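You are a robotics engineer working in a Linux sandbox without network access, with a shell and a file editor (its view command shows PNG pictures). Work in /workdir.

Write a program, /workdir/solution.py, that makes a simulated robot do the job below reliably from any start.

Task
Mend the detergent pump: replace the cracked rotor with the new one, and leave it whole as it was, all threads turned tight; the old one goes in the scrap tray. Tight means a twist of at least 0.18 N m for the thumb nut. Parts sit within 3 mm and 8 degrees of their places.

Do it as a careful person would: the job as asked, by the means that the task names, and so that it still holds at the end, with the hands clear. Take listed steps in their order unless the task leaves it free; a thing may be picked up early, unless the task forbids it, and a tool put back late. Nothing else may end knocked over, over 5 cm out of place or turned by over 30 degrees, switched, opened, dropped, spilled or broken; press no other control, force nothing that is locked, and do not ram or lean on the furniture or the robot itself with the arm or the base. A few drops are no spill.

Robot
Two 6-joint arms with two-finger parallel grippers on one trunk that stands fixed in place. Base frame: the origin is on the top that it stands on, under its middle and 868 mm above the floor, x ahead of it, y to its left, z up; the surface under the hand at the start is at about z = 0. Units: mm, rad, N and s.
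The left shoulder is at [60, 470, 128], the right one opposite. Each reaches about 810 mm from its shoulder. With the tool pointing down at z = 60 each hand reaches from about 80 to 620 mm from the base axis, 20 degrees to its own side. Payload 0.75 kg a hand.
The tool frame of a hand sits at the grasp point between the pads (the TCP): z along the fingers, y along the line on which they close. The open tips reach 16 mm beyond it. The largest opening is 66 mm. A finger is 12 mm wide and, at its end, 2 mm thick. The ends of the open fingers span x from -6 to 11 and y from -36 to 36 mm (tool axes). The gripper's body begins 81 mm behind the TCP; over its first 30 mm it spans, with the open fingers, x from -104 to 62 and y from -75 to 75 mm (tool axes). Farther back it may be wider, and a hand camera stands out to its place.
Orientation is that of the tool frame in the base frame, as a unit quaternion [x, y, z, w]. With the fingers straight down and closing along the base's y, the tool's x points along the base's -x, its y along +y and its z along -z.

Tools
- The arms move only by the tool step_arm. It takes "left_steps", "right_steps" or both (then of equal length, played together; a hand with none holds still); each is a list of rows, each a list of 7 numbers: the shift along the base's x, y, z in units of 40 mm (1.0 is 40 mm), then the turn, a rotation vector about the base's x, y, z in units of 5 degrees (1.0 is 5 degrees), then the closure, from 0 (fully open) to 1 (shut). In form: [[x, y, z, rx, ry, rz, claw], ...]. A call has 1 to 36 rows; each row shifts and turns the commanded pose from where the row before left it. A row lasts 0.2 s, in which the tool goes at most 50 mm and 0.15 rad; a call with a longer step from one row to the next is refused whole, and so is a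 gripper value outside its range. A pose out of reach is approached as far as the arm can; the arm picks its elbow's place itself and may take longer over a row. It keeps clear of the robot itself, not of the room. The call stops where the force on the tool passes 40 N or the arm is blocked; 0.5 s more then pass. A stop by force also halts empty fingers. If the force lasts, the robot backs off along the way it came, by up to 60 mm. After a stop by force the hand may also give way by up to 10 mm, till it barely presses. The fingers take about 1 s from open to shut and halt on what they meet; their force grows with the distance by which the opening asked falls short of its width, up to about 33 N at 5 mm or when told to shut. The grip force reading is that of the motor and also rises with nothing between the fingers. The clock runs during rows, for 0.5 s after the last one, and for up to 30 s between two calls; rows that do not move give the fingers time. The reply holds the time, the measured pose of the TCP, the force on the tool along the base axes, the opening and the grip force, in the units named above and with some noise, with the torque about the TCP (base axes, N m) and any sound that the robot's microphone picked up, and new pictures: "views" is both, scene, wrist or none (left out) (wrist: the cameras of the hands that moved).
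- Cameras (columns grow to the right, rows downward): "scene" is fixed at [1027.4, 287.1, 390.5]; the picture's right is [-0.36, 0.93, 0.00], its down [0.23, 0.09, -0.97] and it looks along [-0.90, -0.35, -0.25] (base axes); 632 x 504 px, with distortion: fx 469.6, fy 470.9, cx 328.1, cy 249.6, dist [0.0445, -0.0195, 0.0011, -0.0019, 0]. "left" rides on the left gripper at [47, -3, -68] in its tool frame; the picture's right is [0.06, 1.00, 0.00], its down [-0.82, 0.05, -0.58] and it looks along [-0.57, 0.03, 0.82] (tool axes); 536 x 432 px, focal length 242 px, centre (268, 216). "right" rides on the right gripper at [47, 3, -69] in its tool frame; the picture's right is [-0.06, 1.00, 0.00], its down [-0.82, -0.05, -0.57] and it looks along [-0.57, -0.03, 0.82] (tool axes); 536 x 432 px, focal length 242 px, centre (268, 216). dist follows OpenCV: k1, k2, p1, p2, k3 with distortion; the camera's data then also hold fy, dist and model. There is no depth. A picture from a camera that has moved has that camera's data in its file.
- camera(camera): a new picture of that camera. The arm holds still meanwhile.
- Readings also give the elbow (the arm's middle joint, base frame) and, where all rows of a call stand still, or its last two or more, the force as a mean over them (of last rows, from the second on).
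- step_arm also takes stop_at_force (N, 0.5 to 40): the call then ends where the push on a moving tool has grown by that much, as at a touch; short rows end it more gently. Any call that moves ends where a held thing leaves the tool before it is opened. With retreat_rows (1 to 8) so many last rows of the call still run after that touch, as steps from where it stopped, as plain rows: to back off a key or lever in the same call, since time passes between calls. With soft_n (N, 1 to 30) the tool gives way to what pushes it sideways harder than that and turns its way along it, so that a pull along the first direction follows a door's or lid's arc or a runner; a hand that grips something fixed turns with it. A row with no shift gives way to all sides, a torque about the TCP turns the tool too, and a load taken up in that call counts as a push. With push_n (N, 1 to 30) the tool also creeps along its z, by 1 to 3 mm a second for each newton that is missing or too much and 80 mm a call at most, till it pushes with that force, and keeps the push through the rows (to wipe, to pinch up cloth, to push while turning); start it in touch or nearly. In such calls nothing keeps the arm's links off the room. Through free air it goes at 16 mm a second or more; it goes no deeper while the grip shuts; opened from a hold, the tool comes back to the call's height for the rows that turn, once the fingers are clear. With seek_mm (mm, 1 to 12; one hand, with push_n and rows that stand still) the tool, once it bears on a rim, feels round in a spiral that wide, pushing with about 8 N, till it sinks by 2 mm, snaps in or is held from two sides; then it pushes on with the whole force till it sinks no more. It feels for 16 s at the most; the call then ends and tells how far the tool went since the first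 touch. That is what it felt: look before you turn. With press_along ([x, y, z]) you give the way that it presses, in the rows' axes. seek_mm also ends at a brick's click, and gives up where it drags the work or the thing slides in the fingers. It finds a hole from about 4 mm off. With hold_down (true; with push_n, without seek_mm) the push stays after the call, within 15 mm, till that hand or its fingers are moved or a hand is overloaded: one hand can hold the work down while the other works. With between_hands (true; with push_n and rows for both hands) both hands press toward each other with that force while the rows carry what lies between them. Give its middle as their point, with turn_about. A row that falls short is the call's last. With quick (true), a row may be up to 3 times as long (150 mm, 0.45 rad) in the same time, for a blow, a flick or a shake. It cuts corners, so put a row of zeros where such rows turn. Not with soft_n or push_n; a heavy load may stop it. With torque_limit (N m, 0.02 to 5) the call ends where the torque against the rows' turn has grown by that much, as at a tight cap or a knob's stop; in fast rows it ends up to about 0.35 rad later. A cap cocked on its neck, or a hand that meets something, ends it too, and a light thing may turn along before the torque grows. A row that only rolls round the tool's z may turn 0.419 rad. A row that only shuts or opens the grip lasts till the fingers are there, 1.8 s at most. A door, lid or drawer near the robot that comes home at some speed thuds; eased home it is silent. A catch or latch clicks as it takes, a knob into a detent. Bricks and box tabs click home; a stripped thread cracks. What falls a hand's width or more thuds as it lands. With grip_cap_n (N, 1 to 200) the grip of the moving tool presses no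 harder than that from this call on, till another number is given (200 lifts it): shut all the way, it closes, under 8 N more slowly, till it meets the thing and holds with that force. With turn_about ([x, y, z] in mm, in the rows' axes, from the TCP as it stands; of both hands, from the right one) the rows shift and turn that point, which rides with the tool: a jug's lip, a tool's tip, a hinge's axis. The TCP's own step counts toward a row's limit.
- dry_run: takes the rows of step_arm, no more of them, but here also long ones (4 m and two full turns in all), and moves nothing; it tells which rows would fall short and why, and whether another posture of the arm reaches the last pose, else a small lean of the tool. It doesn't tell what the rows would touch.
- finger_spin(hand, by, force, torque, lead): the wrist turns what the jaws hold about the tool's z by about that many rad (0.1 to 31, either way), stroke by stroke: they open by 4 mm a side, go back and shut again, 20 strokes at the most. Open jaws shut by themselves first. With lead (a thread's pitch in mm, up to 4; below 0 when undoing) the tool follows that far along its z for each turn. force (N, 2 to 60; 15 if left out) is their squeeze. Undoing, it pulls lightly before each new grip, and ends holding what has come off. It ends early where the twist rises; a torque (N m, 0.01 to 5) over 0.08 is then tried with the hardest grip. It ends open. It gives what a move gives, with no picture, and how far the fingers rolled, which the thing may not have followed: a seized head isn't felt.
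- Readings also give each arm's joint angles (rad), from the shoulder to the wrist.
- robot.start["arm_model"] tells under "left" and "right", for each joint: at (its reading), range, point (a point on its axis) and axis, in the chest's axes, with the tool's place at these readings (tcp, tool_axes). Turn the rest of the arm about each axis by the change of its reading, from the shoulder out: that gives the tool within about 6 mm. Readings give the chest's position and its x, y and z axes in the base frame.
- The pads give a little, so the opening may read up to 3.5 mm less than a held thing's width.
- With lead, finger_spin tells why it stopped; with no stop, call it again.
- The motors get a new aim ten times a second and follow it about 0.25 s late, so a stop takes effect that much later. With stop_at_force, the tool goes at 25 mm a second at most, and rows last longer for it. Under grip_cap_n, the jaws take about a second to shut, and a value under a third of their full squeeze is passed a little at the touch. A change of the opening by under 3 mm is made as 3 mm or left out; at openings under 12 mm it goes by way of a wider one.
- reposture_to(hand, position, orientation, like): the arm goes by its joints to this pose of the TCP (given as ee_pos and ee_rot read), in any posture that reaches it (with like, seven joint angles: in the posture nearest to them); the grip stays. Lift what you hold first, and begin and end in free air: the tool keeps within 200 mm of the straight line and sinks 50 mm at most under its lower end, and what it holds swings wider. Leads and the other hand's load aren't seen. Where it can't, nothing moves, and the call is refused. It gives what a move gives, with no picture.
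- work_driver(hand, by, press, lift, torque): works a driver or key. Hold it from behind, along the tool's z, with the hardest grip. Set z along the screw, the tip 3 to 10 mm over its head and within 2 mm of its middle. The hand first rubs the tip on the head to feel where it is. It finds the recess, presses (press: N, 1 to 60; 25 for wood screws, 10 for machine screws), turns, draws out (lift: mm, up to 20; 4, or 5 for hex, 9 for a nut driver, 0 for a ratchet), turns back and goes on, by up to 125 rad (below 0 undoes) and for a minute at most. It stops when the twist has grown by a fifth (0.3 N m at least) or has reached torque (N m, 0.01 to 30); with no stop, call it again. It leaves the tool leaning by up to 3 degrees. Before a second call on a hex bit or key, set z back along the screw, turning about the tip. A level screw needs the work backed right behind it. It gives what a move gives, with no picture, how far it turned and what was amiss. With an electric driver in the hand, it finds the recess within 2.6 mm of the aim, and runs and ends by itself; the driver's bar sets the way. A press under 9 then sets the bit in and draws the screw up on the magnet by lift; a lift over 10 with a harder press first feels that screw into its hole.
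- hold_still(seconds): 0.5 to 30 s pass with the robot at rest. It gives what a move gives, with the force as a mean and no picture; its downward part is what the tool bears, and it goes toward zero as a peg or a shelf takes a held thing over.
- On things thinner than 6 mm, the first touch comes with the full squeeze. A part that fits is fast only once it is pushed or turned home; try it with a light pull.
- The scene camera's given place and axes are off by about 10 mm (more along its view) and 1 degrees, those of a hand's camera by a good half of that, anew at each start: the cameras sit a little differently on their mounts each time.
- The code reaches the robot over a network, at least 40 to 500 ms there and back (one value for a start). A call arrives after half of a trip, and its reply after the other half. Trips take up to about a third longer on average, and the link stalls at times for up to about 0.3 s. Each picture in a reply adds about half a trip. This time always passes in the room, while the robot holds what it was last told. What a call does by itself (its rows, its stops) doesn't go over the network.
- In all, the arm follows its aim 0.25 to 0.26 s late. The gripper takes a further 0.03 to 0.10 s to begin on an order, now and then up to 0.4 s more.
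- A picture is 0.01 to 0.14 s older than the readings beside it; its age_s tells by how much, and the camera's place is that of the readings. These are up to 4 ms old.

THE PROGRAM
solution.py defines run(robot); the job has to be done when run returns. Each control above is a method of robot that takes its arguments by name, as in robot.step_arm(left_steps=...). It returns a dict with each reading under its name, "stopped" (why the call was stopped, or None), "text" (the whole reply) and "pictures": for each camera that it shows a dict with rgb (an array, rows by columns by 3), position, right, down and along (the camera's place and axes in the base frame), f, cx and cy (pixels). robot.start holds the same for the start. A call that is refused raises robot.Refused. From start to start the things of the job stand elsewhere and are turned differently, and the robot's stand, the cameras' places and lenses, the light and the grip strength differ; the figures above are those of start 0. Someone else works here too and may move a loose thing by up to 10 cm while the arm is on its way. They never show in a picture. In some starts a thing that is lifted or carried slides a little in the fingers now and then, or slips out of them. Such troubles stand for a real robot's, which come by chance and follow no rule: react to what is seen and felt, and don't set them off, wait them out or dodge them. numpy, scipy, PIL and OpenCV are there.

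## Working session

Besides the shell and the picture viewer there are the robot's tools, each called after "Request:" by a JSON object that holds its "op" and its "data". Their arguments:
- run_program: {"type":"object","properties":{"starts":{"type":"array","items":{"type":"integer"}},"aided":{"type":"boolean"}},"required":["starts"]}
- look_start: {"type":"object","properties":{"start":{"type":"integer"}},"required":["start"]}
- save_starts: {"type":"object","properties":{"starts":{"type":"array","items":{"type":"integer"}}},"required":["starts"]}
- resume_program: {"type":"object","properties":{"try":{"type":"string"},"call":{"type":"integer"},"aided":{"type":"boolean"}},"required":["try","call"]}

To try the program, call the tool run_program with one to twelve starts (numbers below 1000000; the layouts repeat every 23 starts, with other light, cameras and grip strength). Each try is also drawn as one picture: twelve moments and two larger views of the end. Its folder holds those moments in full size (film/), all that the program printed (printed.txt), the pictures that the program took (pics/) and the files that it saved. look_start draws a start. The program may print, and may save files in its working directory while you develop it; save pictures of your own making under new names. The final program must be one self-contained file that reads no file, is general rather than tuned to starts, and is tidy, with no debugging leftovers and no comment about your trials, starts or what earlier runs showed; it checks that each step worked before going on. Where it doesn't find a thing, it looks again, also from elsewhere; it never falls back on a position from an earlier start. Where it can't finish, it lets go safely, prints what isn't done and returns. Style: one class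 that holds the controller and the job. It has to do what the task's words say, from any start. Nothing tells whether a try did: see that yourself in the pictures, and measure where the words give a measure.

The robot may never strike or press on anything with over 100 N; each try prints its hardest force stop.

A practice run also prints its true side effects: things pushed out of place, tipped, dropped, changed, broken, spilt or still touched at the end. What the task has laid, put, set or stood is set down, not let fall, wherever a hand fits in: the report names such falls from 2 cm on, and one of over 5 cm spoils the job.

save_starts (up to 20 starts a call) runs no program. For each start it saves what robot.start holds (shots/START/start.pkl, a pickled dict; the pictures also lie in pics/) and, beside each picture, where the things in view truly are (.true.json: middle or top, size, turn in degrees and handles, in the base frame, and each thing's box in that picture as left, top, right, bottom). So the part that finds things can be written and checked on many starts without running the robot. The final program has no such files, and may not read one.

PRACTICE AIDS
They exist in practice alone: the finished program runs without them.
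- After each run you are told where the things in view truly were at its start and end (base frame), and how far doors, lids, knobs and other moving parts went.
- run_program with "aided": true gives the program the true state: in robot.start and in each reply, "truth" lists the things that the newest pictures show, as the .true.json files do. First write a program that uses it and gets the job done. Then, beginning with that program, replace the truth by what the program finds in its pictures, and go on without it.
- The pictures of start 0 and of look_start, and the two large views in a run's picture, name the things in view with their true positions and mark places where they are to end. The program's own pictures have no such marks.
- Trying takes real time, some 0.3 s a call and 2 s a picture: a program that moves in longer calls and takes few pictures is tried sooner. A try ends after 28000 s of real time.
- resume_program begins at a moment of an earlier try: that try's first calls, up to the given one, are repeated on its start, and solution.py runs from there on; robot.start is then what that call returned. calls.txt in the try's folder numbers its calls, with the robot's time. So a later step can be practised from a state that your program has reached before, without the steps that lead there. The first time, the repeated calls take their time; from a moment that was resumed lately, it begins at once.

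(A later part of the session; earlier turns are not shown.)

```bash
cd /workdir && ls -la dev | head -80 && wc -l dev/job.py dev/vis.py dev/final_a.py && ls runs 2>/dev/null | tail -5; ls
```

```text
total 11868
drwxr-xr-x 2 agent agent    4096 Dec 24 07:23 .
drwxr-xr-x 7 agent agent    4096 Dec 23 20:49 ..
-rw-r--r-- 1 agent agent     858 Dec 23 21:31 a1.py
-rw-r--r-- 1 agent agent 9463905 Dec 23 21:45 ba.pkl
-rw-r--r-- 1 agent agent    3496 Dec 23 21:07 base.py
-rw-r--r-- 1 agent agent    1115 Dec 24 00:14 build.py
-rw-r--r-- 1 agent agent      90 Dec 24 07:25 c1.txt
-rw-r--r-- 1 agent agent     741 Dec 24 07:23 c2.txt
-rw-r--r-- 1 agent agent    1099 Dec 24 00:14 dbg.py
-rw-r--r-- 1 agent agent     737 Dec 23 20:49 e1.py
-rw-r--r-- 1 agent agent     575 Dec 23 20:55 e2.py
-rw-r--r-- 1 agent agent     410 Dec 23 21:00 e3.py
-rw-r--r-- 1 agent agent    1103 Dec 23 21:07 e4.py
-rw-r--r-- 1 agent agent    2167 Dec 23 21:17 e5.py
-rw-r--r-- 1 agent agent    1388 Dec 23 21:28 e6.py
-rw-r--r-- 1 agent agent    5560 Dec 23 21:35 eng.py
-rwxr-xr-x 1 agent agent     383 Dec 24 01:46 ev.sh
-rw-r--r-- 1 agent agent    2818 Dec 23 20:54 f1.py
-rw-r--r-- 1 agent agent    4212 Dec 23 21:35 f2.py
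-rw-r--r-- 1 agent agent   77812 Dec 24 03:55 final_a.py
-rw-r--r-- 1 agent agent    1928 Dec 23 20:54 fing.py
-rw-r--r-- 1 agent agent     682 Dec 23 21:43 g1.py
-rw-r--r-- 1 agent agent     742 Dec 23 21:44 g2.py
-rw-r--r-- 1 agent agent    1558 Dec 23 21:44 g3.py
-rw-r--r-- 1 agent agent    1076 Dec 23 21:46 g4.py
-rw-r--r-- 1 agent agent     755 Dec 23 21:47 g5.py
-rw-r--r-- 1 agent agent    3660 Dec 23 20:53 geo.py
-rw-r--r-- 1 agent agent    3398 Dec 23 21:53 h1.py
-rw-r--r-- 1 agent agent   72685 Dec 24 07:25 job.py
-rw-r--r-- 1 agent agent   43114 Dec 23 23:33 job_v1.py
-rw-r--r-- 1 agent agent   46488 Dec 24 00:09 job_v2.py
-rw-r--r-- 1 agent agent   66886 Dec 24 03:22 job_v3.py
-rw-r--r-- 1 agent agent   70000 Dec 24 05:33 job_v4.py
-rw-r--r-- 1 agent agent    1619 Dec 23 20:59 kin.py
-rw-r--r-- 1 agent agent     958 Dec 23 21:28 kin_core.py
-rw-r--r-- 1 agent agent      80 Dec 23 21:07 last.sh
-rw-r--r-- 1 agent agent  856047 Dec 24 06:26 m.png
-rw-r--r-- 1 agent agent  985015 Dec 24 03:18 m2.png
-rw-r--r-- 1 agent agent    1093 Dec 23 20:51 mont.py
-rw-r--r-- 1 agent agent    1776 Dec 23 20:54 poses4.pkl
-rw-r--r-- 1 agent agent     983 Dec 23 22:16 r1.py
-rw-r--r-- 1 agent agent     450 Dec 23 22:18 r2.py
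-rw-r--r-- 1 agent agent     801 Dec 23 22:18 r3.py
-rw-r--r-- 1 agent agent     646 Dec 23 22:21 r4.py
-rw-r--r-- 1 agent agent     649 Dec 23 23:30 r5.py
-rw-r--r-- 1 agent agent     328 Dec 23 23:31 r6.py
-rw-r--r-- 1 agent agent    2191 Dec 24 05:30 rep.py
-rw-r--r-- 1 agent agent     247 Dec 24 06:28 res.py
-rw-r--r-- 1 agent agent    2370 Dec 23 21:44 shapes.py
-rw-r--r-- 1 agent agent   89600 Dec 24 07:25 sol.py
-rw-r--r-- 1 agent agent     792 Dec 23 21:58 t1.py
-rw-r--r-- 1 agent agent     567 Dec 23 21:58 t2.py
-rw-r--r-- 1 agent agent     717 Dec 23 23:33 t3.py
-rw-r--r-- 1 agent agent     244 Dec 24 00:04 v1.py
-rw-r--r-- 1 agent agent    1029 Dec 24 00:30 v10.py
-rw-r--r-- 1 agent agent     950 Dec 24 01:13 v11.py
-rw-r--r-- 1 agent agent     496 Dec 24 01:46 v12.py
-rw-r--r-- 1 agent agent     231 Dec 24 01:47 v13.py
-rw-r--r-- 1 agent agent     515 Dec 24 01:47 v14.py
-rw-r--r-- 1 agent agent    1650 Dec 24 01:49 v15.py
-rw-r--r-- 1 agent agent     858 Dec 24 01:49 v16.py
-rw-r--r-- 1 agent agent     679 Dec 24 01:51 v17.py
-rw-r--r-- 1 agent agent     352 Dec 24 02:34 v18.py
-rw-r--r-- 1 agent agent     777 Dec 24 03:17 v19.py
-rw-r--r-- 1 agent agent     503 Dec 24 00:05 v2.py
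-rw-r--r-- 1 agent agent    1048 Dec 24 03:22 v20.py
-rw-r--r-- 1 agent agent     667 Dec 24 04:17 v21.py
-rw-r--r-- 1 agent agent     511 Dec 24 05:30 v22.py
-rw-r--r-- 1 agent agent    1070 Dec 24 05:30 v23.py
-rw-r--r-- 1 agent agent     918 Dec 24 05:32 v24.py
-rw-r--r-- 1 agent agent     969 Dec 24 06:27 v25.py
-rw-r--r-- 1 agent agent     367 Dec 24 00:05 v3.py
-rw-r--r-- 1 agent agent    1557 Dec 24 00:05 v4.py
-rw-r--r-- 1 agent agent    1403 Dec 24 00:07 v5.py
-rw-r--r-- 1 agent agent     645 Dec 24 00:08 v6.py
-rw-r--r-- 1 agent agent    1311 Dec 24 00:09 v7.py
-rw-r--r-- 1 agent agent     470 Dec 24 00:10 v8.py
-rw-r--r-- 1 agent agent    1211 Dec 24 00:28 v9.py
-rw-r--r-- 1 agent agent   17025 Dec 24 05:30 vis.py
  1345 dev/job.py
   371 dev/vis.py
  1565 dev/final_a.py
  3281 total
032_start48
033_start46
034_start46
035_start46
036_start46
dev
pics
runs
shots
solution.py
start0
tab.py
```

```bash
cd /workdir && cat dev/build.py && cat dev/job.py
```

```text
"""build.py [final] | build.py resume RUN CALL [code-file]"""
import sys,re,pickle,base64
final=len(sys.argv)>1 and sys.argv[1]=='final'
out=[]
for l in (open('/workdir/dev/vis.py').read()+open('/workdir/dev/job.py').read()).split('\n'):
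    if l.endswith('#D'):
        if not final: out.append(l)
    elif l.endswith('#R'):
        if final: out.append(l[:-2].rstrip())
    else: out.append(l)
s='\n'.join(out)
import os
if os.environ.get('DROP'): s=s.replace('DROP, MAX_DROPS, SEED = 0.0, 8, 0','DROP, MAX_DROPS, SEED = '+os.environ['DROP'])
if final:
    s=re.sub(r'\n\n\n(    [#d])',r'\n\n\1',s)
else: open('/workdir/dev/sol.py','w').write(s)
if len(sys.argv)>1 and sys.argv[1]=='resume':
    snap=pickle.load(open(f'/workdir/runs/{sys.argv[2]}/log.pkl','rb'))['snaps'][int(sys.argv[3])]
    s=s.replace("RESUME = None","RESUME = "+repr(base64.b64encode(pickle.dumps(snap))))
    if len(sys.argv)>4:
        code=''.join('        '+l+'\n' for l in open(sys.argv[4]).read().split('\n'))
        s=s.replace("        job.work(getattr(job, 'step_index', 0))  #D\n",code)
open('/workdir/solution.py','w').write(s)


# ---------------------------------------------------------------- the hand and what is in its way

FULL_OPENING = 66
ROLLER_HEIGHT = 6.5                                 # mm above a rotor's foot at which it is taken by its ends
LEANS = (-0.78, -0.55, -0.3, 0, 0.3, 0.5, 0.66)     # rad about the closing axis; below 0 the camera's side is down
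FINGERTIPS = np.array([(x, 0, 16) for x in (-1.7, 9)])
BODY_POINTS = np.array([(x, y, -58) for x in (35, 60) for y in (-15, 0, 15)]
                       + [(x, y, -81) for x in np.linspace(-104, 62, 9) for y in np.linspace(-75, 75, 13)])


def finger_points(opening):
    """Points on the fingers, in the tool frame."""
    return np.array([(x, side * (opening / 2 + y), 16 - back) for back in (0, 6, 12, 18, 25, 33, 42, 54, 66, 80)
                     for x in np.linspace(-1.7 - 0.365 * back, 9 + 0.19 * back, 4)
                     for y in (0, 2 + 0.47 * min(back, 50)) for side in (-1, 1)])


def hold_on(name, turn=0.0, lean=0.0, shift=0.0, height=None):
    """A thing's frame in the tool's; without a turn the fingers close across the cover and along a rotor."""
    pads = pose((3 if lean or THINGS[name] is not NUT else 0, 0, 9), (0, np.pi + lean, 0))
    waist = pose((0, shift, height or THINGS[name]['waist']))
    return pads @ pose(turn=(0, 0, turn + (np.pi / 2 if name == 'cover' else 0))) @ inverse(waist)


def hold_by_faces(turn=0.0, lean=0.0):
    """A nut's frame in the tool's when the fingers close along its axis."""
    return pose((3, 0, 9), (0, lean, 0)) @ pose(turn=(np.pi / 2 + turn, 0, 0)) @ pose((0, 0, -NUT['size'][2] / 2))


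def span(name, hold):
    """How wide a thing is between the fingers."""
    if 'rotor' in name and carried(inverse(hold), (3, 0, 9))[2] < 13:
        return THINGS[name]['size'][1]
    return THINGS[name]['size'][2] if abs(hold[1, 2]) > 0.7 else THINGS[name]['width']


def opening_for(name, hold):
    return min(span(name, hold) + 17, FULL_OPENING)


def swept_points(name, hold):
    """Points through which the pads pass as they close on a thing, in the tool frame."""
    across = np.arange(span(name, hold) / 2, opening_for(name, hold) / 2, 1.5)
    return np.array(list(product((-1.7, 3.5, 9), np.r_[-across, across], (16, 10))))


def lean_of(up):
    """The hand's lean at which this direction of the tool frame points up."""
    return np.arctan2(up[0], -up[2])


def leans_for(slope):
    """The leans of a hold with which the hand can take a thing whose own axes show up as this slope."""
    straight = [0] * int(LEANS[0] < lean_of(slope) < LEANS[-1])
    return set(np.round([wrapped(lean_of(slope) - lean) for lean in LEANS] + straight, 2))


def ways_to_hold(name, place):
    """The holds on a thing that lies at a place, each with a weight for what speaks against it."""
    up = place[2, :3]
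    level = np.arctan2(-up[1], up[0]) if np.hypot(*up[:2]) > 0.15 else 0
    turns = (0, np.pi) if name == 'cover' else level + np.arange(12) * np.pi / 6
    ways = []
    for turn in turns:
        slope = hold_on(name, turn)[:3, :3] @ up
        askew = abs(np.sin(turn)) if 'rotor' in name else 0
        for lean in leans_for(slope):
            against = 5 * (abs(lean) > 0.05) + 12 * abs(lean) + 6 * askew + 10 * abs(slope[1])
            if abs(slope[1]) < 0.7 and (name != 'cover' or abs(lean) < 0.7):
                ways += [(against + 0.15 * abs(shift), hold_on(name, turn, lean, shift))
                         for shift in ((0, -14, 14, -28, 28) if name == 'cover' else (0,))]
    if THINGS[name] is NUT and abs(up[2]) < 0.4:
        ways += [(25 + 5 * abs(lean), hold_by_faces(turn, lean_of(hold_by_faces(turn)[:3, :3] @ up) - lean))
                 for turn in (0, np.pi) for lean in LEANS]
    if 'rotor' in name and up[2] < 0.5 and abs(up[1]) < 0.3:
        ways += [(12 * abs(lean) - 5, hold_on(name, turn, lean, height=ROLLER_HEIGHT))
                 for turn in (0, np.pi) for lean in leans_for(hold_on(name, turn)[:3, :3] @ up)]
    floor = solid(name, place)[:, 2].min()
    for against, hold in sorted(ways, key=lambda way: way[0]):
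        hand = place @ inverse(hold)
        tips = carried(hand, finger_points(opening_for(name, hold)))[:, 2].min()
        too_low = max(0, floor + 1.2 + 2.5 * np.hypot(*hand[2, :2]) - tips)
        hold = hold @ pose(-too_low * up)
        on_body = 'rotor' in name and clearance(finger_points(span(name, hold) + 6), [(hold, (17, 44, 11.5))]) < 0.5
        if too_low < 7 and not on_body:
            yield against, hold


def footprint(name, margin=0):
    """A grid over a thing's foot, in its own frame."""
    reach_x, reach_y = np.array(THINGS[name]['size'][:2]) / 2 + margin
    return np.array([(x, y, 0) for x in np.linspace(-reach_x, reach_x, 9) for y in np.linspace(-reach_y, reach_y, 13)])


def clearance(points, boxes):
    """The least distance from the points to boxes, each a frame at its foot and a size."""
    least = np.inf
    for frame, size in boxes:
        local = (points - frame[:3, 3]) @ frame[:3, :3] - (0, 0, size[2] / 2)
        beyond = np.abs(local) - np.array(size) / 2
        least = min(least, (np.linalg.norm(np.maximum(beyond, 0), axis=1) + np.minimum(beyond.max(1), 0)).min())
    return least


def boxes_of(name, place):
    if name != 'tray':
        return [(place, THINGS[name]['size'])]
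    return [box for side in (-1, 1) for box in ((place @ pose((48 * side, 0, 0)), (4, 80, 25)),
                                                (place @ pose((0, 38 * side, 0)), (100, 4, 25)))]


# ---------------------------------------------------------------- the arm and the job

JOINTS = [0, 1, 3, 4, 5, 6]                                     # the places of the six joints in a reading
DEAD_BAND = np.array([6.5, 8.5, 7.5, 3.5, 3.5, 6]) / 1000       # rad by which friction holds each joint back
MOST_LAG = np.array([15, 25, 35, 15, 60, 20]) / 1000            # rad by which each joint can sag
STIFFNESS = np.array([5, 5, 5, 1, 1, 1])                        # of the joints, relative
ROLL_RANGE = 2.85                                               # rad to either side for the last joint
FOLDED = 2.4                                                    # rad of the elbow from which the hand nears the arm
CRUISE = 105                                                    # mm: nothing on or near the pump is as high
TRUNK_ROOM = 175                                                # mm from the trunk's axis at which the hand can roll
PITCH = 1.0                                                     # mm, of the studs' thread
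NEARLY_DOWN = 3.6                                               # mm; a nut that has just taken stands 6 mm high
TIGHT, WELL_TIGHT = 0.25, 0.34                                  # N m beyond the wrist's friction
TRIES = 12
LOOKOUTS = ((250, -45), (440, -60), (330, -85), (420, -25), (250, -5), (160, -65), (460, -85),
            (280, -115), (280, 35))                             # mm and degrees from the shoulder
NEARBY = ((0, 0, 0), (7, 0, 0), (-7, 0, 0), (0, 7, 0), (0, -7, 0))
SURVEY_VIEWS = ((0, 0, 35, 190), (0, -10, 90, 200), (0, -10, -90, 200), (2, 10, 0, 160), (-2, 10, 0, 160))

# What the filter holds: the error of the hand's readings (a part that varies with the pose, and a constant one),
# the error of the camera's mount, and the pump's place.
LOCAL, CONSTANT, MOUNT, PUMP = slice(0, 6), slice(6, 12), slice(12, 18), slice(18, 21)
LOCAL_SIGMA = np.array([0.9, 0.9, 0.9, 0.003, 0.003, 0.003])


def spread(*sigmas):
    return np.diag(np.square(np.array(sigmas, float)))


def hand_error(state):
    return state[LOCAL] + state[CONSTANT]


def as_steps(rows, claw):
    """Rows of shifts (mm) and turns (rad) in the robot's units."""
    return [[float(value) for value in (*row[:3] / 40, *np.degrees(row[3:]) / 5, claw)] for row in rows]


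class PumpRepair:
    """Changes the pump's rotor with the left arm and its camera. A step that fails raises RuntimeError."""

    def __init__(self, robot):
        self.robot = robot
        self.reading = robot.start
        model = robot.start['arm_model']['left']
        chest = np.array(robot.start['chest position'])
        self.model_angles = np.array(model['at'])[JOINTS]
        self.pivots = np.array(model['point'])[JOINTS] + chest
        self.axes = np.array(model['axis'])[JOINTS]
        self.axes /= np.linalg.norm(self.axes, axis=1, keepdims=True)
        self.ranges = np.array(model['range'])[JOINTS]
        self.model_tool = pose(model['tcp'] + chest, Rotation.from_matrix(np.transpose(model['tool_axes'])).as_rotvec())
        self.shoulder = pose((*self.pivots[0, :2], 0))
        self.joints = np.array(robot.start['left_joint angles'])[JOINTS]
        read = self.read_pose()
        self.joints = self.solve(read)
        self.command = self.solve(hand_at(read[:3, 3], heading(read)))
        self.lag = self.command - self.joints       # the command less the place where a joint rests, mid-band
        self.rest = self.command.copy()             # the command that holds the present goal
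        self.claw = 0.0

        picture = robot.start['pictures']['left']
        axes = np.c_[picture['right'], picture['down'], picture['along']]
        self.given_mount = inverse(read) @ pose(picture['position'], Rotation.from_matrix(axes).as_rotvec())
        self.gains = None
        self.last_look = read
        self.forget()

        self.rotor, self.has_cover = 'old rotor', True
        self.nuts_on = {nut: 0.0 for nut in STUDS}  # how far each nut on the pump stands above its seat
        self.loose = {}                             # where each thing that lies about was last seen
        self.held = self.hold = None                # the thing in the hand, and its frame in the tool's
        self.lost = None                            # a thing that has to be sought before the work goes on
        self.vain = []                              # poses of the hand at which picking up has failed
        self.failures = 0                           # of the present step
        self.idle_twists = []                       # what the wrist reads while it turns a free nut on
        self.log, self.snaps = [], {}  #D
        self.rng, self.drop_at, self.drops = np.random.default_rng(int(abs(sum(robot.start['left_ee_pos'])) * 10) + SEED), None, 0  #D

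    def note(self, *words):  #D
        fmt = lambda w: np.array2string(np.asarray(w, float), precision=2, suppress_small=True, max_line_width=300) if isinstance(w, (np.ndarray, float, np.floating)) else str(w).replace('np.float64', '')  #D
        with open('notes.txt', 'a') as f:  #D
            f.write(f"{len(self.log):4d} {self.reading['t']:6.1f} " + ' '.join(fmt(w) for w in words) + '\n')  #D
    def show(self, frame):  #D
        local = inverse(self.pump()) @ frame  #D
        up = local[:3, 2] * np.sign(local[2, 2] + 1e-9)  #D
        return np.r_[local[:3, 3], np.degrees([-up[1], up[0], heading(local)])]  #D
    def snap(self):  #D
        import copy  #D
        self.snaps.setdefault(len(self.log), copy.deepcopy({k: v for k, v in self.__dict__.items() if k not in ('robot', 'reading', 'log', 'snaps')}))  #D
    def arm_drop(self):  #D
        self.drop_at = self.reading['t'] + self.rng.uniform(1, 7.5) if self.rng.random() < DROP and self.drops < MAX_DROPS else None  #D
    def truly(self, name):  #D
        key = {'cover': 'pump cover', 'old rotor': 'cracked rotor', 'tray': 'scrap tray'}.get(name, 'thumb nut' if 'nut' in name else name)  #D
        return [(t['centre'], t['yaw'], t['tilt']) for t in self.reading.get('truth') or [] if t['name'] == key and 'centre' in t]  #D

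    # ------------------------------------------------------------ kinematics

    def read_pose(self):
        return pose(self.reading['left_ee_pos'], Rotation.from_quat(self.reading['left_ee_rot']).as_rotvec())

    def forward(self, joints):
        """The tool's frame at these joint angles, and the Jacobian."""
        frame, axes, pivots = np.eye(4), [], []
        for axis, pivot, angle in zip(self.axes, self.pivots, joints - self.model_angles):
            axes.append(frame[:3, :3] @ axis)
            pivots.append(carried(frame, pivot))
            frame = frame @ pose(pivot, axis * angle) @ pose(-pivot)
        frame = frame @ self.model_tool
        return frame, np.c_[np.cross(axes, frame[:3, 3] - np.array(pivots)), axes].T

    def solve(self, target):
        """The joint angles at which the tool is read at the target."""
        joints = self.joints.copy()
        for _ in range(30):
            frame, jacobian = self.forward(joints)
            twist = (inverse(frame) @ target)[:2, 0]
            if abs(np.arctan2(twist[1], twist[0])) > 0.5:
                joints[5] += np.arctan2(twist[1], twist[0]) * np.sign(jacobian[3:, 5] @ frame[:3, 2])
                continue
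            step = np.linalg.lstsq(jacobian, gap(target, frame), rcond=None)[0]
            joints += step / max(1, np.abs(step).max() / 0.3)
            if np.abs(step).max() < 1e-4:
                joints[5] = wrapped(joints[5])
                return joints
        raise RuntimeError('a place is out of reach')

    def hand(self):
        """Where the hand truly is."""
        return nudged(self.read_pose(), hand_error(self.state))

    def mount(self):
        return nudged(self.given_mount, self.state[MOUNT])

    def pump(self, y=0, z=0):
        """The pump's frame, or one that lies so far along it and above the table."""
        x_pump, y_pump, yaw = self.state[PUMP]
        return pose((x_pump, y_pump, 0), (0, 0, yaw)) @ pose((0, y, z))

    def joints_for(self, target):
        return self.solve(nudged(target, -hand_error(self.state)))

    def bearing(self, frame):
        """The direction in which a frame lies from the shoulder."""
        away = frame[:2, 3] - self.shoulder[:2, 3]
        return np.arctan2(away[1], away[0])

    def outward(self, frame, distance):
< truncated lines 285-1044 >
...ne_up(self, place, height):
        """Brings the held thing exactly over a place on the pump."""
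        self.travel(raised(place @ inverse(self.hold), height + 22))
        self.look()
        for _ in range(4):
            self.move(raised(place @ inverse(self.hold), height), tolerance=0.8, pace=8, tries=4)
            self.look()
            miss = gap(self.hand() @ self.hold, raised(place, height))
            self.note('  lined up', miss[:3], np.degrees(miss[3:]))  #D
            if np.linalg.norm(miss * (1, 1, 0.2, 20, 20, 20)) < 1:
                break

    def insert(self, place, height, slack):
        """Lowers the held thing from a height onto its seat, feeling for the fit where it catches."""
        target = place @ inverse(self.hold)
        left = height
        while left > slack:
            step = max(left - 5, -0.5)
            now = step + self.touch(raised(target, step), depth=1)
            for depth, size in ((5, 1.5), (7, 3)):
                if now > max(left - 3, slack):
                    now += self.wiggle(raised(target, now), depth, size)
            stalled, left = now > left - 1, now
            if stalled and left > slack + 2.5:
                raise RuntimeError(f'the {self.held} does not go home')
            if stalled:
                break
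        self.touch(raised(target, left), depth=4)
        self.touch(self.hand())

    # ------------------------------------------------------------ the thumb nuts

    def nut_seat(self, nut, height=0):
        return self.pump(STUDS[nut], NUT_SEAT + height)

    def over_nut(self, nut, height, roll):
        """The hand's pose for a nut that stands at a height over its seat, with the last joint at roll."""
        return self.rolled(self.nut_seat(nut, height) @ inverse(hold_on(nut)), roll)

    def approach_nut(self, nut, roll):
        self.set_fingers(opening_for(nut, hold_on(nut)))
        self.travel(self.over_nut(nut, 28, roll), tolerance=3)
        self.look()

    def measure_nut(self, nut):
        """Looks how far the nut on a stud stands above its seat."""
        guess = self.nut_seat(nut, self.nuts_on[nut])
        place, good, share = self.measure([self.look()], nut, guess, (0.4, 0.4, 3, 0.003, 0.003, 1e-3), (8, 5, 3, 2))
        self.note('    measure', nut, self.show(place), good, share)  #D
        if good < 20 or share < 0.55:
            self.lose(nut, guess)
            raise RuntimeError(f'the {nut} is not on its stud')
        self.nuts_on[nut] = place[2, 3] - NUT_SEAT

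    def grip_nut(self, nut, roll, force=200):
        self.move(self.over_nut(nut, self.nuts_on[nut], roll), tolerance=3.5)
        self.measure_nut(nut)
        hold = hold_on(nut)
        self.grip(nut, self.over_nut(nut, self.nuts_on[nut], roll) @ hold, hold, force, tolerance=1.6)
        self.note('  nut', nut, 'height', self.nuts_on[nut], self.hold[:3, 3])  #D

    def turn_nut(self, angle, depth=0.0, pace=0.41, **options):
        """Turns the held nut along its thread, pressing it by depth; tells whether it went all the way."""
        before = self.joints[5]
        if depth:
            self.drive(self.rest + self.pressing(depth))
        axis = self.forward(self.command)[0] @ self.hold
        off_axis, aslant = np.linalg.norm(self.hold[:2, 3]), np.linalg.norm(self.hold[:2, 2])
        count = int(abs(angle) / min(pace, 1.7 / (off_axis + 0.1), 0.045 / (aslant + 0.01))) + 1
        through = self.follow([axis @ pose((0, 0, PITCH * part / (2 * np.pi)), (0, 0, part)) @ inverse(self.hold)
                               for part in np.linspace(0, angle, count + 1)[1:]], **options)
        if through:
            self.rest = self.command - self.pressing(depth)
        self.nuts_on[self.held] += PITCH * (self.joints[5] - before) / (2 * np.pi)
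        self.note('  turned', self.joints[5] - before, 'of', angle, 'T', self.reading['left_ft_torque'], 'F', self.reading['left_contact_force'], 'w', self.reading['left_width'], self.show(self.hand()))  #D
        return through

    def nut_is_free(self):
        """Tries the held nut with a light pull."""
        rest, height = self.rest, self.hand()[2, 3]
        self.drive(rest + self.pressing(-11), pace=5)
        self.drive(self.command)
        self.note('  pull: rise', self.hand()[2, 3] - height, 'F', self.reading['left_contact_force'])  #D
        if self.hand()[2, 3] > height + 2.5 or self.reading['left_contact_force'][2] > -4:
            self.rest = self.command
            del self.nuts_on[self.held]
            self.arm_drop()  #D
            return True
        self.drive(rest, pace=5)
        return False

    def remove_nut(self, nut):
        if nut not in self.nuts_on:
            return self.put_aside(nut)
        spot = self.free_spot(nut)
        self.approach_nut(nut, -ROLL_RANGE)
        for _ in range(14):
            self.grip_nut(nut, -ROLL_RANGE)
            self.turn_nut(2 * ROLL_RANGE)
            if self.nuts_on[nut] > 4.5 and self.nut_is_free():
                return self.set_down(spot)
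            self.release()
        raise RuntimeError(f'the {nut} does not come off')

    def start_nut(self, nut):
        """Sets a nut on its stud and turns it till its thread has taken."""
        self.take(nut)
        self.hold = self.hold @ pose(turn=(0, 0, -heading(inverse(hold_on(nut)) @ self.hold)))
        for _ in range(3):
            place = self.over_nut(nut, 6.5, ROLL_RANGE) @ hold_on(nut)
            self.line_up(place, 6)
            self.insert(place, 6, slack=1.1)
            self.nuts_on[nut] = (self.hand() @ self.hold)[2, 3] - NUT_SEAT
            self.turn_nut(-2 * ROLL_RANGE, depth=5, torque_limit=0.2)
            if not self.nut_is_free():
                return self.release()
        raise RuntimeError(f'the {nut} does not take the thread')

    def tighten(self, nut):
        """Turns a nut on in small steps with the hardest grip; returns the twist that it bore."""
        friction = max(0.06, np.median(self.idle_twists or [0]))
        self.grip_nut(nut, 0)
        twist = 0
        for _ in range(14):
            self.turn_nut(-0.05)
            twist = max(twist, self.reading['left_ft_torque'][2] - friction)
            if twist > WELL_TIGHT:
                break
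        self.release()
        self.note('tightened', nut, twist, 'friction', friction)  #D
        return twist

    def fit_nut(self, nut):
        if nut in self.nuts_on:
            self.approach_nut(nut, ROLL_RANGE)
        else:
            self.start_nut(nut)
        twist = 0
        for _ in range(12):
            self.grip_nut(nut, ROLL_RANGE, 25)
            near_seat = self.nuts_on[nut] < NEARLY_DOWN
            free = self.turn_nut(-2 * ROLL_RANGE, 3, 0.2 if near_seat else 0.41, torque_limit=0.16)
            if free and not near_seat:
                self.idle_twists.append(self.reading['left_ft_torque'][2])
            self.release()
            twist = 0 if free else self.tighten(nut)
            if twist > TIGHT:
                break
        self.measure_nut(nut)
        self.note('final nut height', self.nuts_on[nut])  #D
        if self.nuts_on[nut] > NEARLY_DOWN:
            self.remove_nut(nut)
            raise RuntimeError(f'the {nut} did not go down to the cover')
        if twist <= TIGHT:
            raise RuntimeError(f'the {nut} does not get tight')
        self.rise(30)
        print(f'The {nut} is tight at {twist:.2f} N m.')

    # ------------------------------------------------------------ the cover and the rotors

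    def lift_off(self, name, place):
        """Takes a part straight up off the pump."""
        hold = min((hold_on(name, turn) for turn in (0, np.pi)),
                   key=lambda hold: abs(self.joints_for(place @ inverse(hold))[5]))
        self.set_fingers(opening_for(name, hold))
        self.travel(raised(place @ inverse(hold), 50))
        self.look()
        self.move(raised(place @ inverse(hold), 22), tolerance=1.5)
        self.look()
        self.grip(name, place, hold)
        self.has_cover &= name != 'cover'
        self.rotor = None if name == self.rotor else self.rotor
        for step in (6, 13, 24):
            self.touch(raised(place @ inverse(hold), step), pace=5)

    def remove_cover(self):
        if not self.has_cover:
            return self.put_aside('cover')
        spot = self.free_spot('cover')
        self.lift_off('cover', self.pump(z=COVER_SEAT))
        self.set_down(spot)

    def is_scrapped(self):
        """Looks whether the cracked rotor lies in the tray."""
        view = self.look_from(self.viewpoint(self.locate('tray'), 150))
        return any(self.in_tray(patch, 4) for patch in self.patches(view, 'old rotor'))

    def scrap_rotor(self):
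        if self.rotor == 'old rotor':
            self.locate('tray')
            self.lift_off('old rotor', self.pump(z=ROTOR_SEAT))
        elif self.failures > 4 and self.is_scrapped():
            return
        else:
            self.take('old rotor')
        self.set_down(self.loose['tray'] @ pose((0, 0, TRAY_FLOOR)), in_tray=True)
        if not self.is_scrapped():
            raise RuntimeError('the cracked rotor is not in the tray')

    def check_tray(self):
        if not self.is_scrapped():
            self.scrap_rotor()

    def fit_part(self, name, seat, height, reversed_against):
        """Takes a part, lowers it from a height onto its seat on the pump, lets go and checks how it sits."""
        self.take(name)
        place = self.suited([(0, seat), (reversed_against, seat @ pose(turn=(0, 0, np.pi)))])
        self.line_up(place, height)
        self.insert(place, height, slack=2.5)
        self.rotor, self.has_cover = 'new rotor', name == 'cover'
        try:
            self.release()
            self.rise(25)
            found, good, share = self.measure([self.look()], name, place, (1, 1, 3, 0.02, 0.02, 0.1), (10, 6, 3, 2))
            miss = gap(found, place)
            self.note('seated', name, self.show(found), good, share)  #D
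            if good < 20 or share < 0.4 or np.linalg.norm(miss[:3]) > 2.8 or np.linalg.norm(miss[3:]) > 0.12:
                raise RuntimeError(f'the {name} does not sit in its place')
        except (RuntimeError, self.robot.Refused):
            self.lose(name, place)
            raise

    def fit_rotor(self):
        self.fit_part('new rotor', self.pump(z=ROTOR_SEAT), 16, reversed_against=0)

    def fit_cover(self):
        self.fit_part('cover', self.pump(z=COVER_SEAT), 22, reversed_against=20)

    # ------------------------------------------------------------ the job

    def clear_hand(self):
        """Lifts the hand clear, and sets down what it still holds."""
        if self.held in self.nuts_on:
            self.release()
        elif self.held and not self.holds():
            self.lose(self.held, self.hand() @ self.hold)
            self.release()
        elif not self.held and self.claw == 1:
            self.set_fingers(min(self.reading['left_width'] + 14, FULL_OPENING))
        self.rise(self.cruise_level(self.hand()) + 10 - self.hand()[2, 3])
        if self.held:
            self.set_down(self.free_spot(self.held))

    def give_up(self):
        """Empties the hand, if need be by lowering what it holds onto whatever is below, and lifts it clear."""
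        try:
            self.clear_hand()
        except (RuntimeError, self.robot.Refused):
            with suppress(RuntimeError, self.robot.Refused):
                for _ in range(30 if self.held else 0):
                    if self.touch(raised(self.hand(), -8)) > 5:
                        break
            with suppress(RuntimeError, self.robot.Refused):
                if self.held:
                    self.release()
                self.rise(40)

    def attempt(self, step, *arguments):
        """Runs a step till it works; returns None then, else why it failed the last time."""
        reason = None
        for failures in range(TRIES):
            self.failures = failures
            try:
                if reason:
                    self.clear_hand()
                if self.lost:
                    self.find_lost()
                self.snap()  #D
                self.note('STEP', step.__name__, *arguments)  #D
                step(*arguments)
                return None
            except (RuntimeError, self.robot.Refused) as error:
                reason = str(error)
                self.note('FAILED', step.__name__, reason)  #D
                if reason != 'dropped': print(f"{len(self.log)} {step.__name__}: {reason.replace('the arm was stopped: stopped in row ', '').replace('(left hand)', '')[:40]}")  #D
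                print(f'A try failed: {reason}')  #R
        return reason

    def withdraw(self):
        self.travel(self.viewpoint(self.pump(), 220))
        self.look()  #D

    def work(self, first=0):  #D
    def work(self):  #R
        steps = [('find the pump', self.survey),
                 ('find the tray', self.locate, 'tray'),
                 ('find the new rotor', self.locate, 'new rotor'),
                 ('take off the first nut', self.remove_nut, 'first nut'),
                 ('take off the second nut', self.remove_nut, 'second nut'),
                 ('take off the cover', self.remove_cover),
                 ('put the cracked rotor in the tray', self.scrap_rotor),
                 ('fit the new rotor', self.fit_rotor),
                 ('fit the cover', self.fit_cover),
                 ('tighten the first nut', self.fit_nut, 'first nut'),
                 ('tighten the second nut', self.fit_nut, 'second nut'),
                 ('check that the cracked rotor is still in the tray', self.check_tray),
                 ('lift the hand clear', self.withdraw)]
        for index, (_, *step) in enumerate(steps):
            if index < first: continue  #D
            self.step_index = index  #D
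            reason = self.attempt(*step)
            if reason:
                self.give_up()
                print(f"Not done: step {index}: {reason}"); return  #D
                print(f"Not done: {'; '.join(words for words, *_ in steps[index:])} ({reason}).")
                return
        print('The pump is mended, and the cracked rotor lies in the tray.')


DRY = False  #D
DROP, MAX_DROPS, SEED = 0.0, 8, 0  #D
def run(robot):
    import pickle, base64  #D
    RESUME = None  #D
    if RESUME:  #D
        job = PumpRepair.__new__(PumpRepair)  #D
        job.__dict__.update(pickle.loads(base64.b64decode(RESUME)), robot=robot, reading=robot.start, log=[], snaps={})  #D
    else:  #D
        job = PumpRepair(robot)  #D
    try:  #D
        job.work(getattr(job, 'step_index', 0))  #D
    except Exception:  #D
        import traceback; job.note(traceback.format_exc()); print(traceback.format_exc().strip().split('\n')[-1])  #D
    pickle.dump(dict(log=job.log, snaps=job.snaps, start={k: v for k, v in robot.start.items() if k != 'pictures'}, mount=job.given_mount, gains=job.gains), open('log.pkl', 'wb'))  #D
    PumpRepair(robot).work()  #R
```

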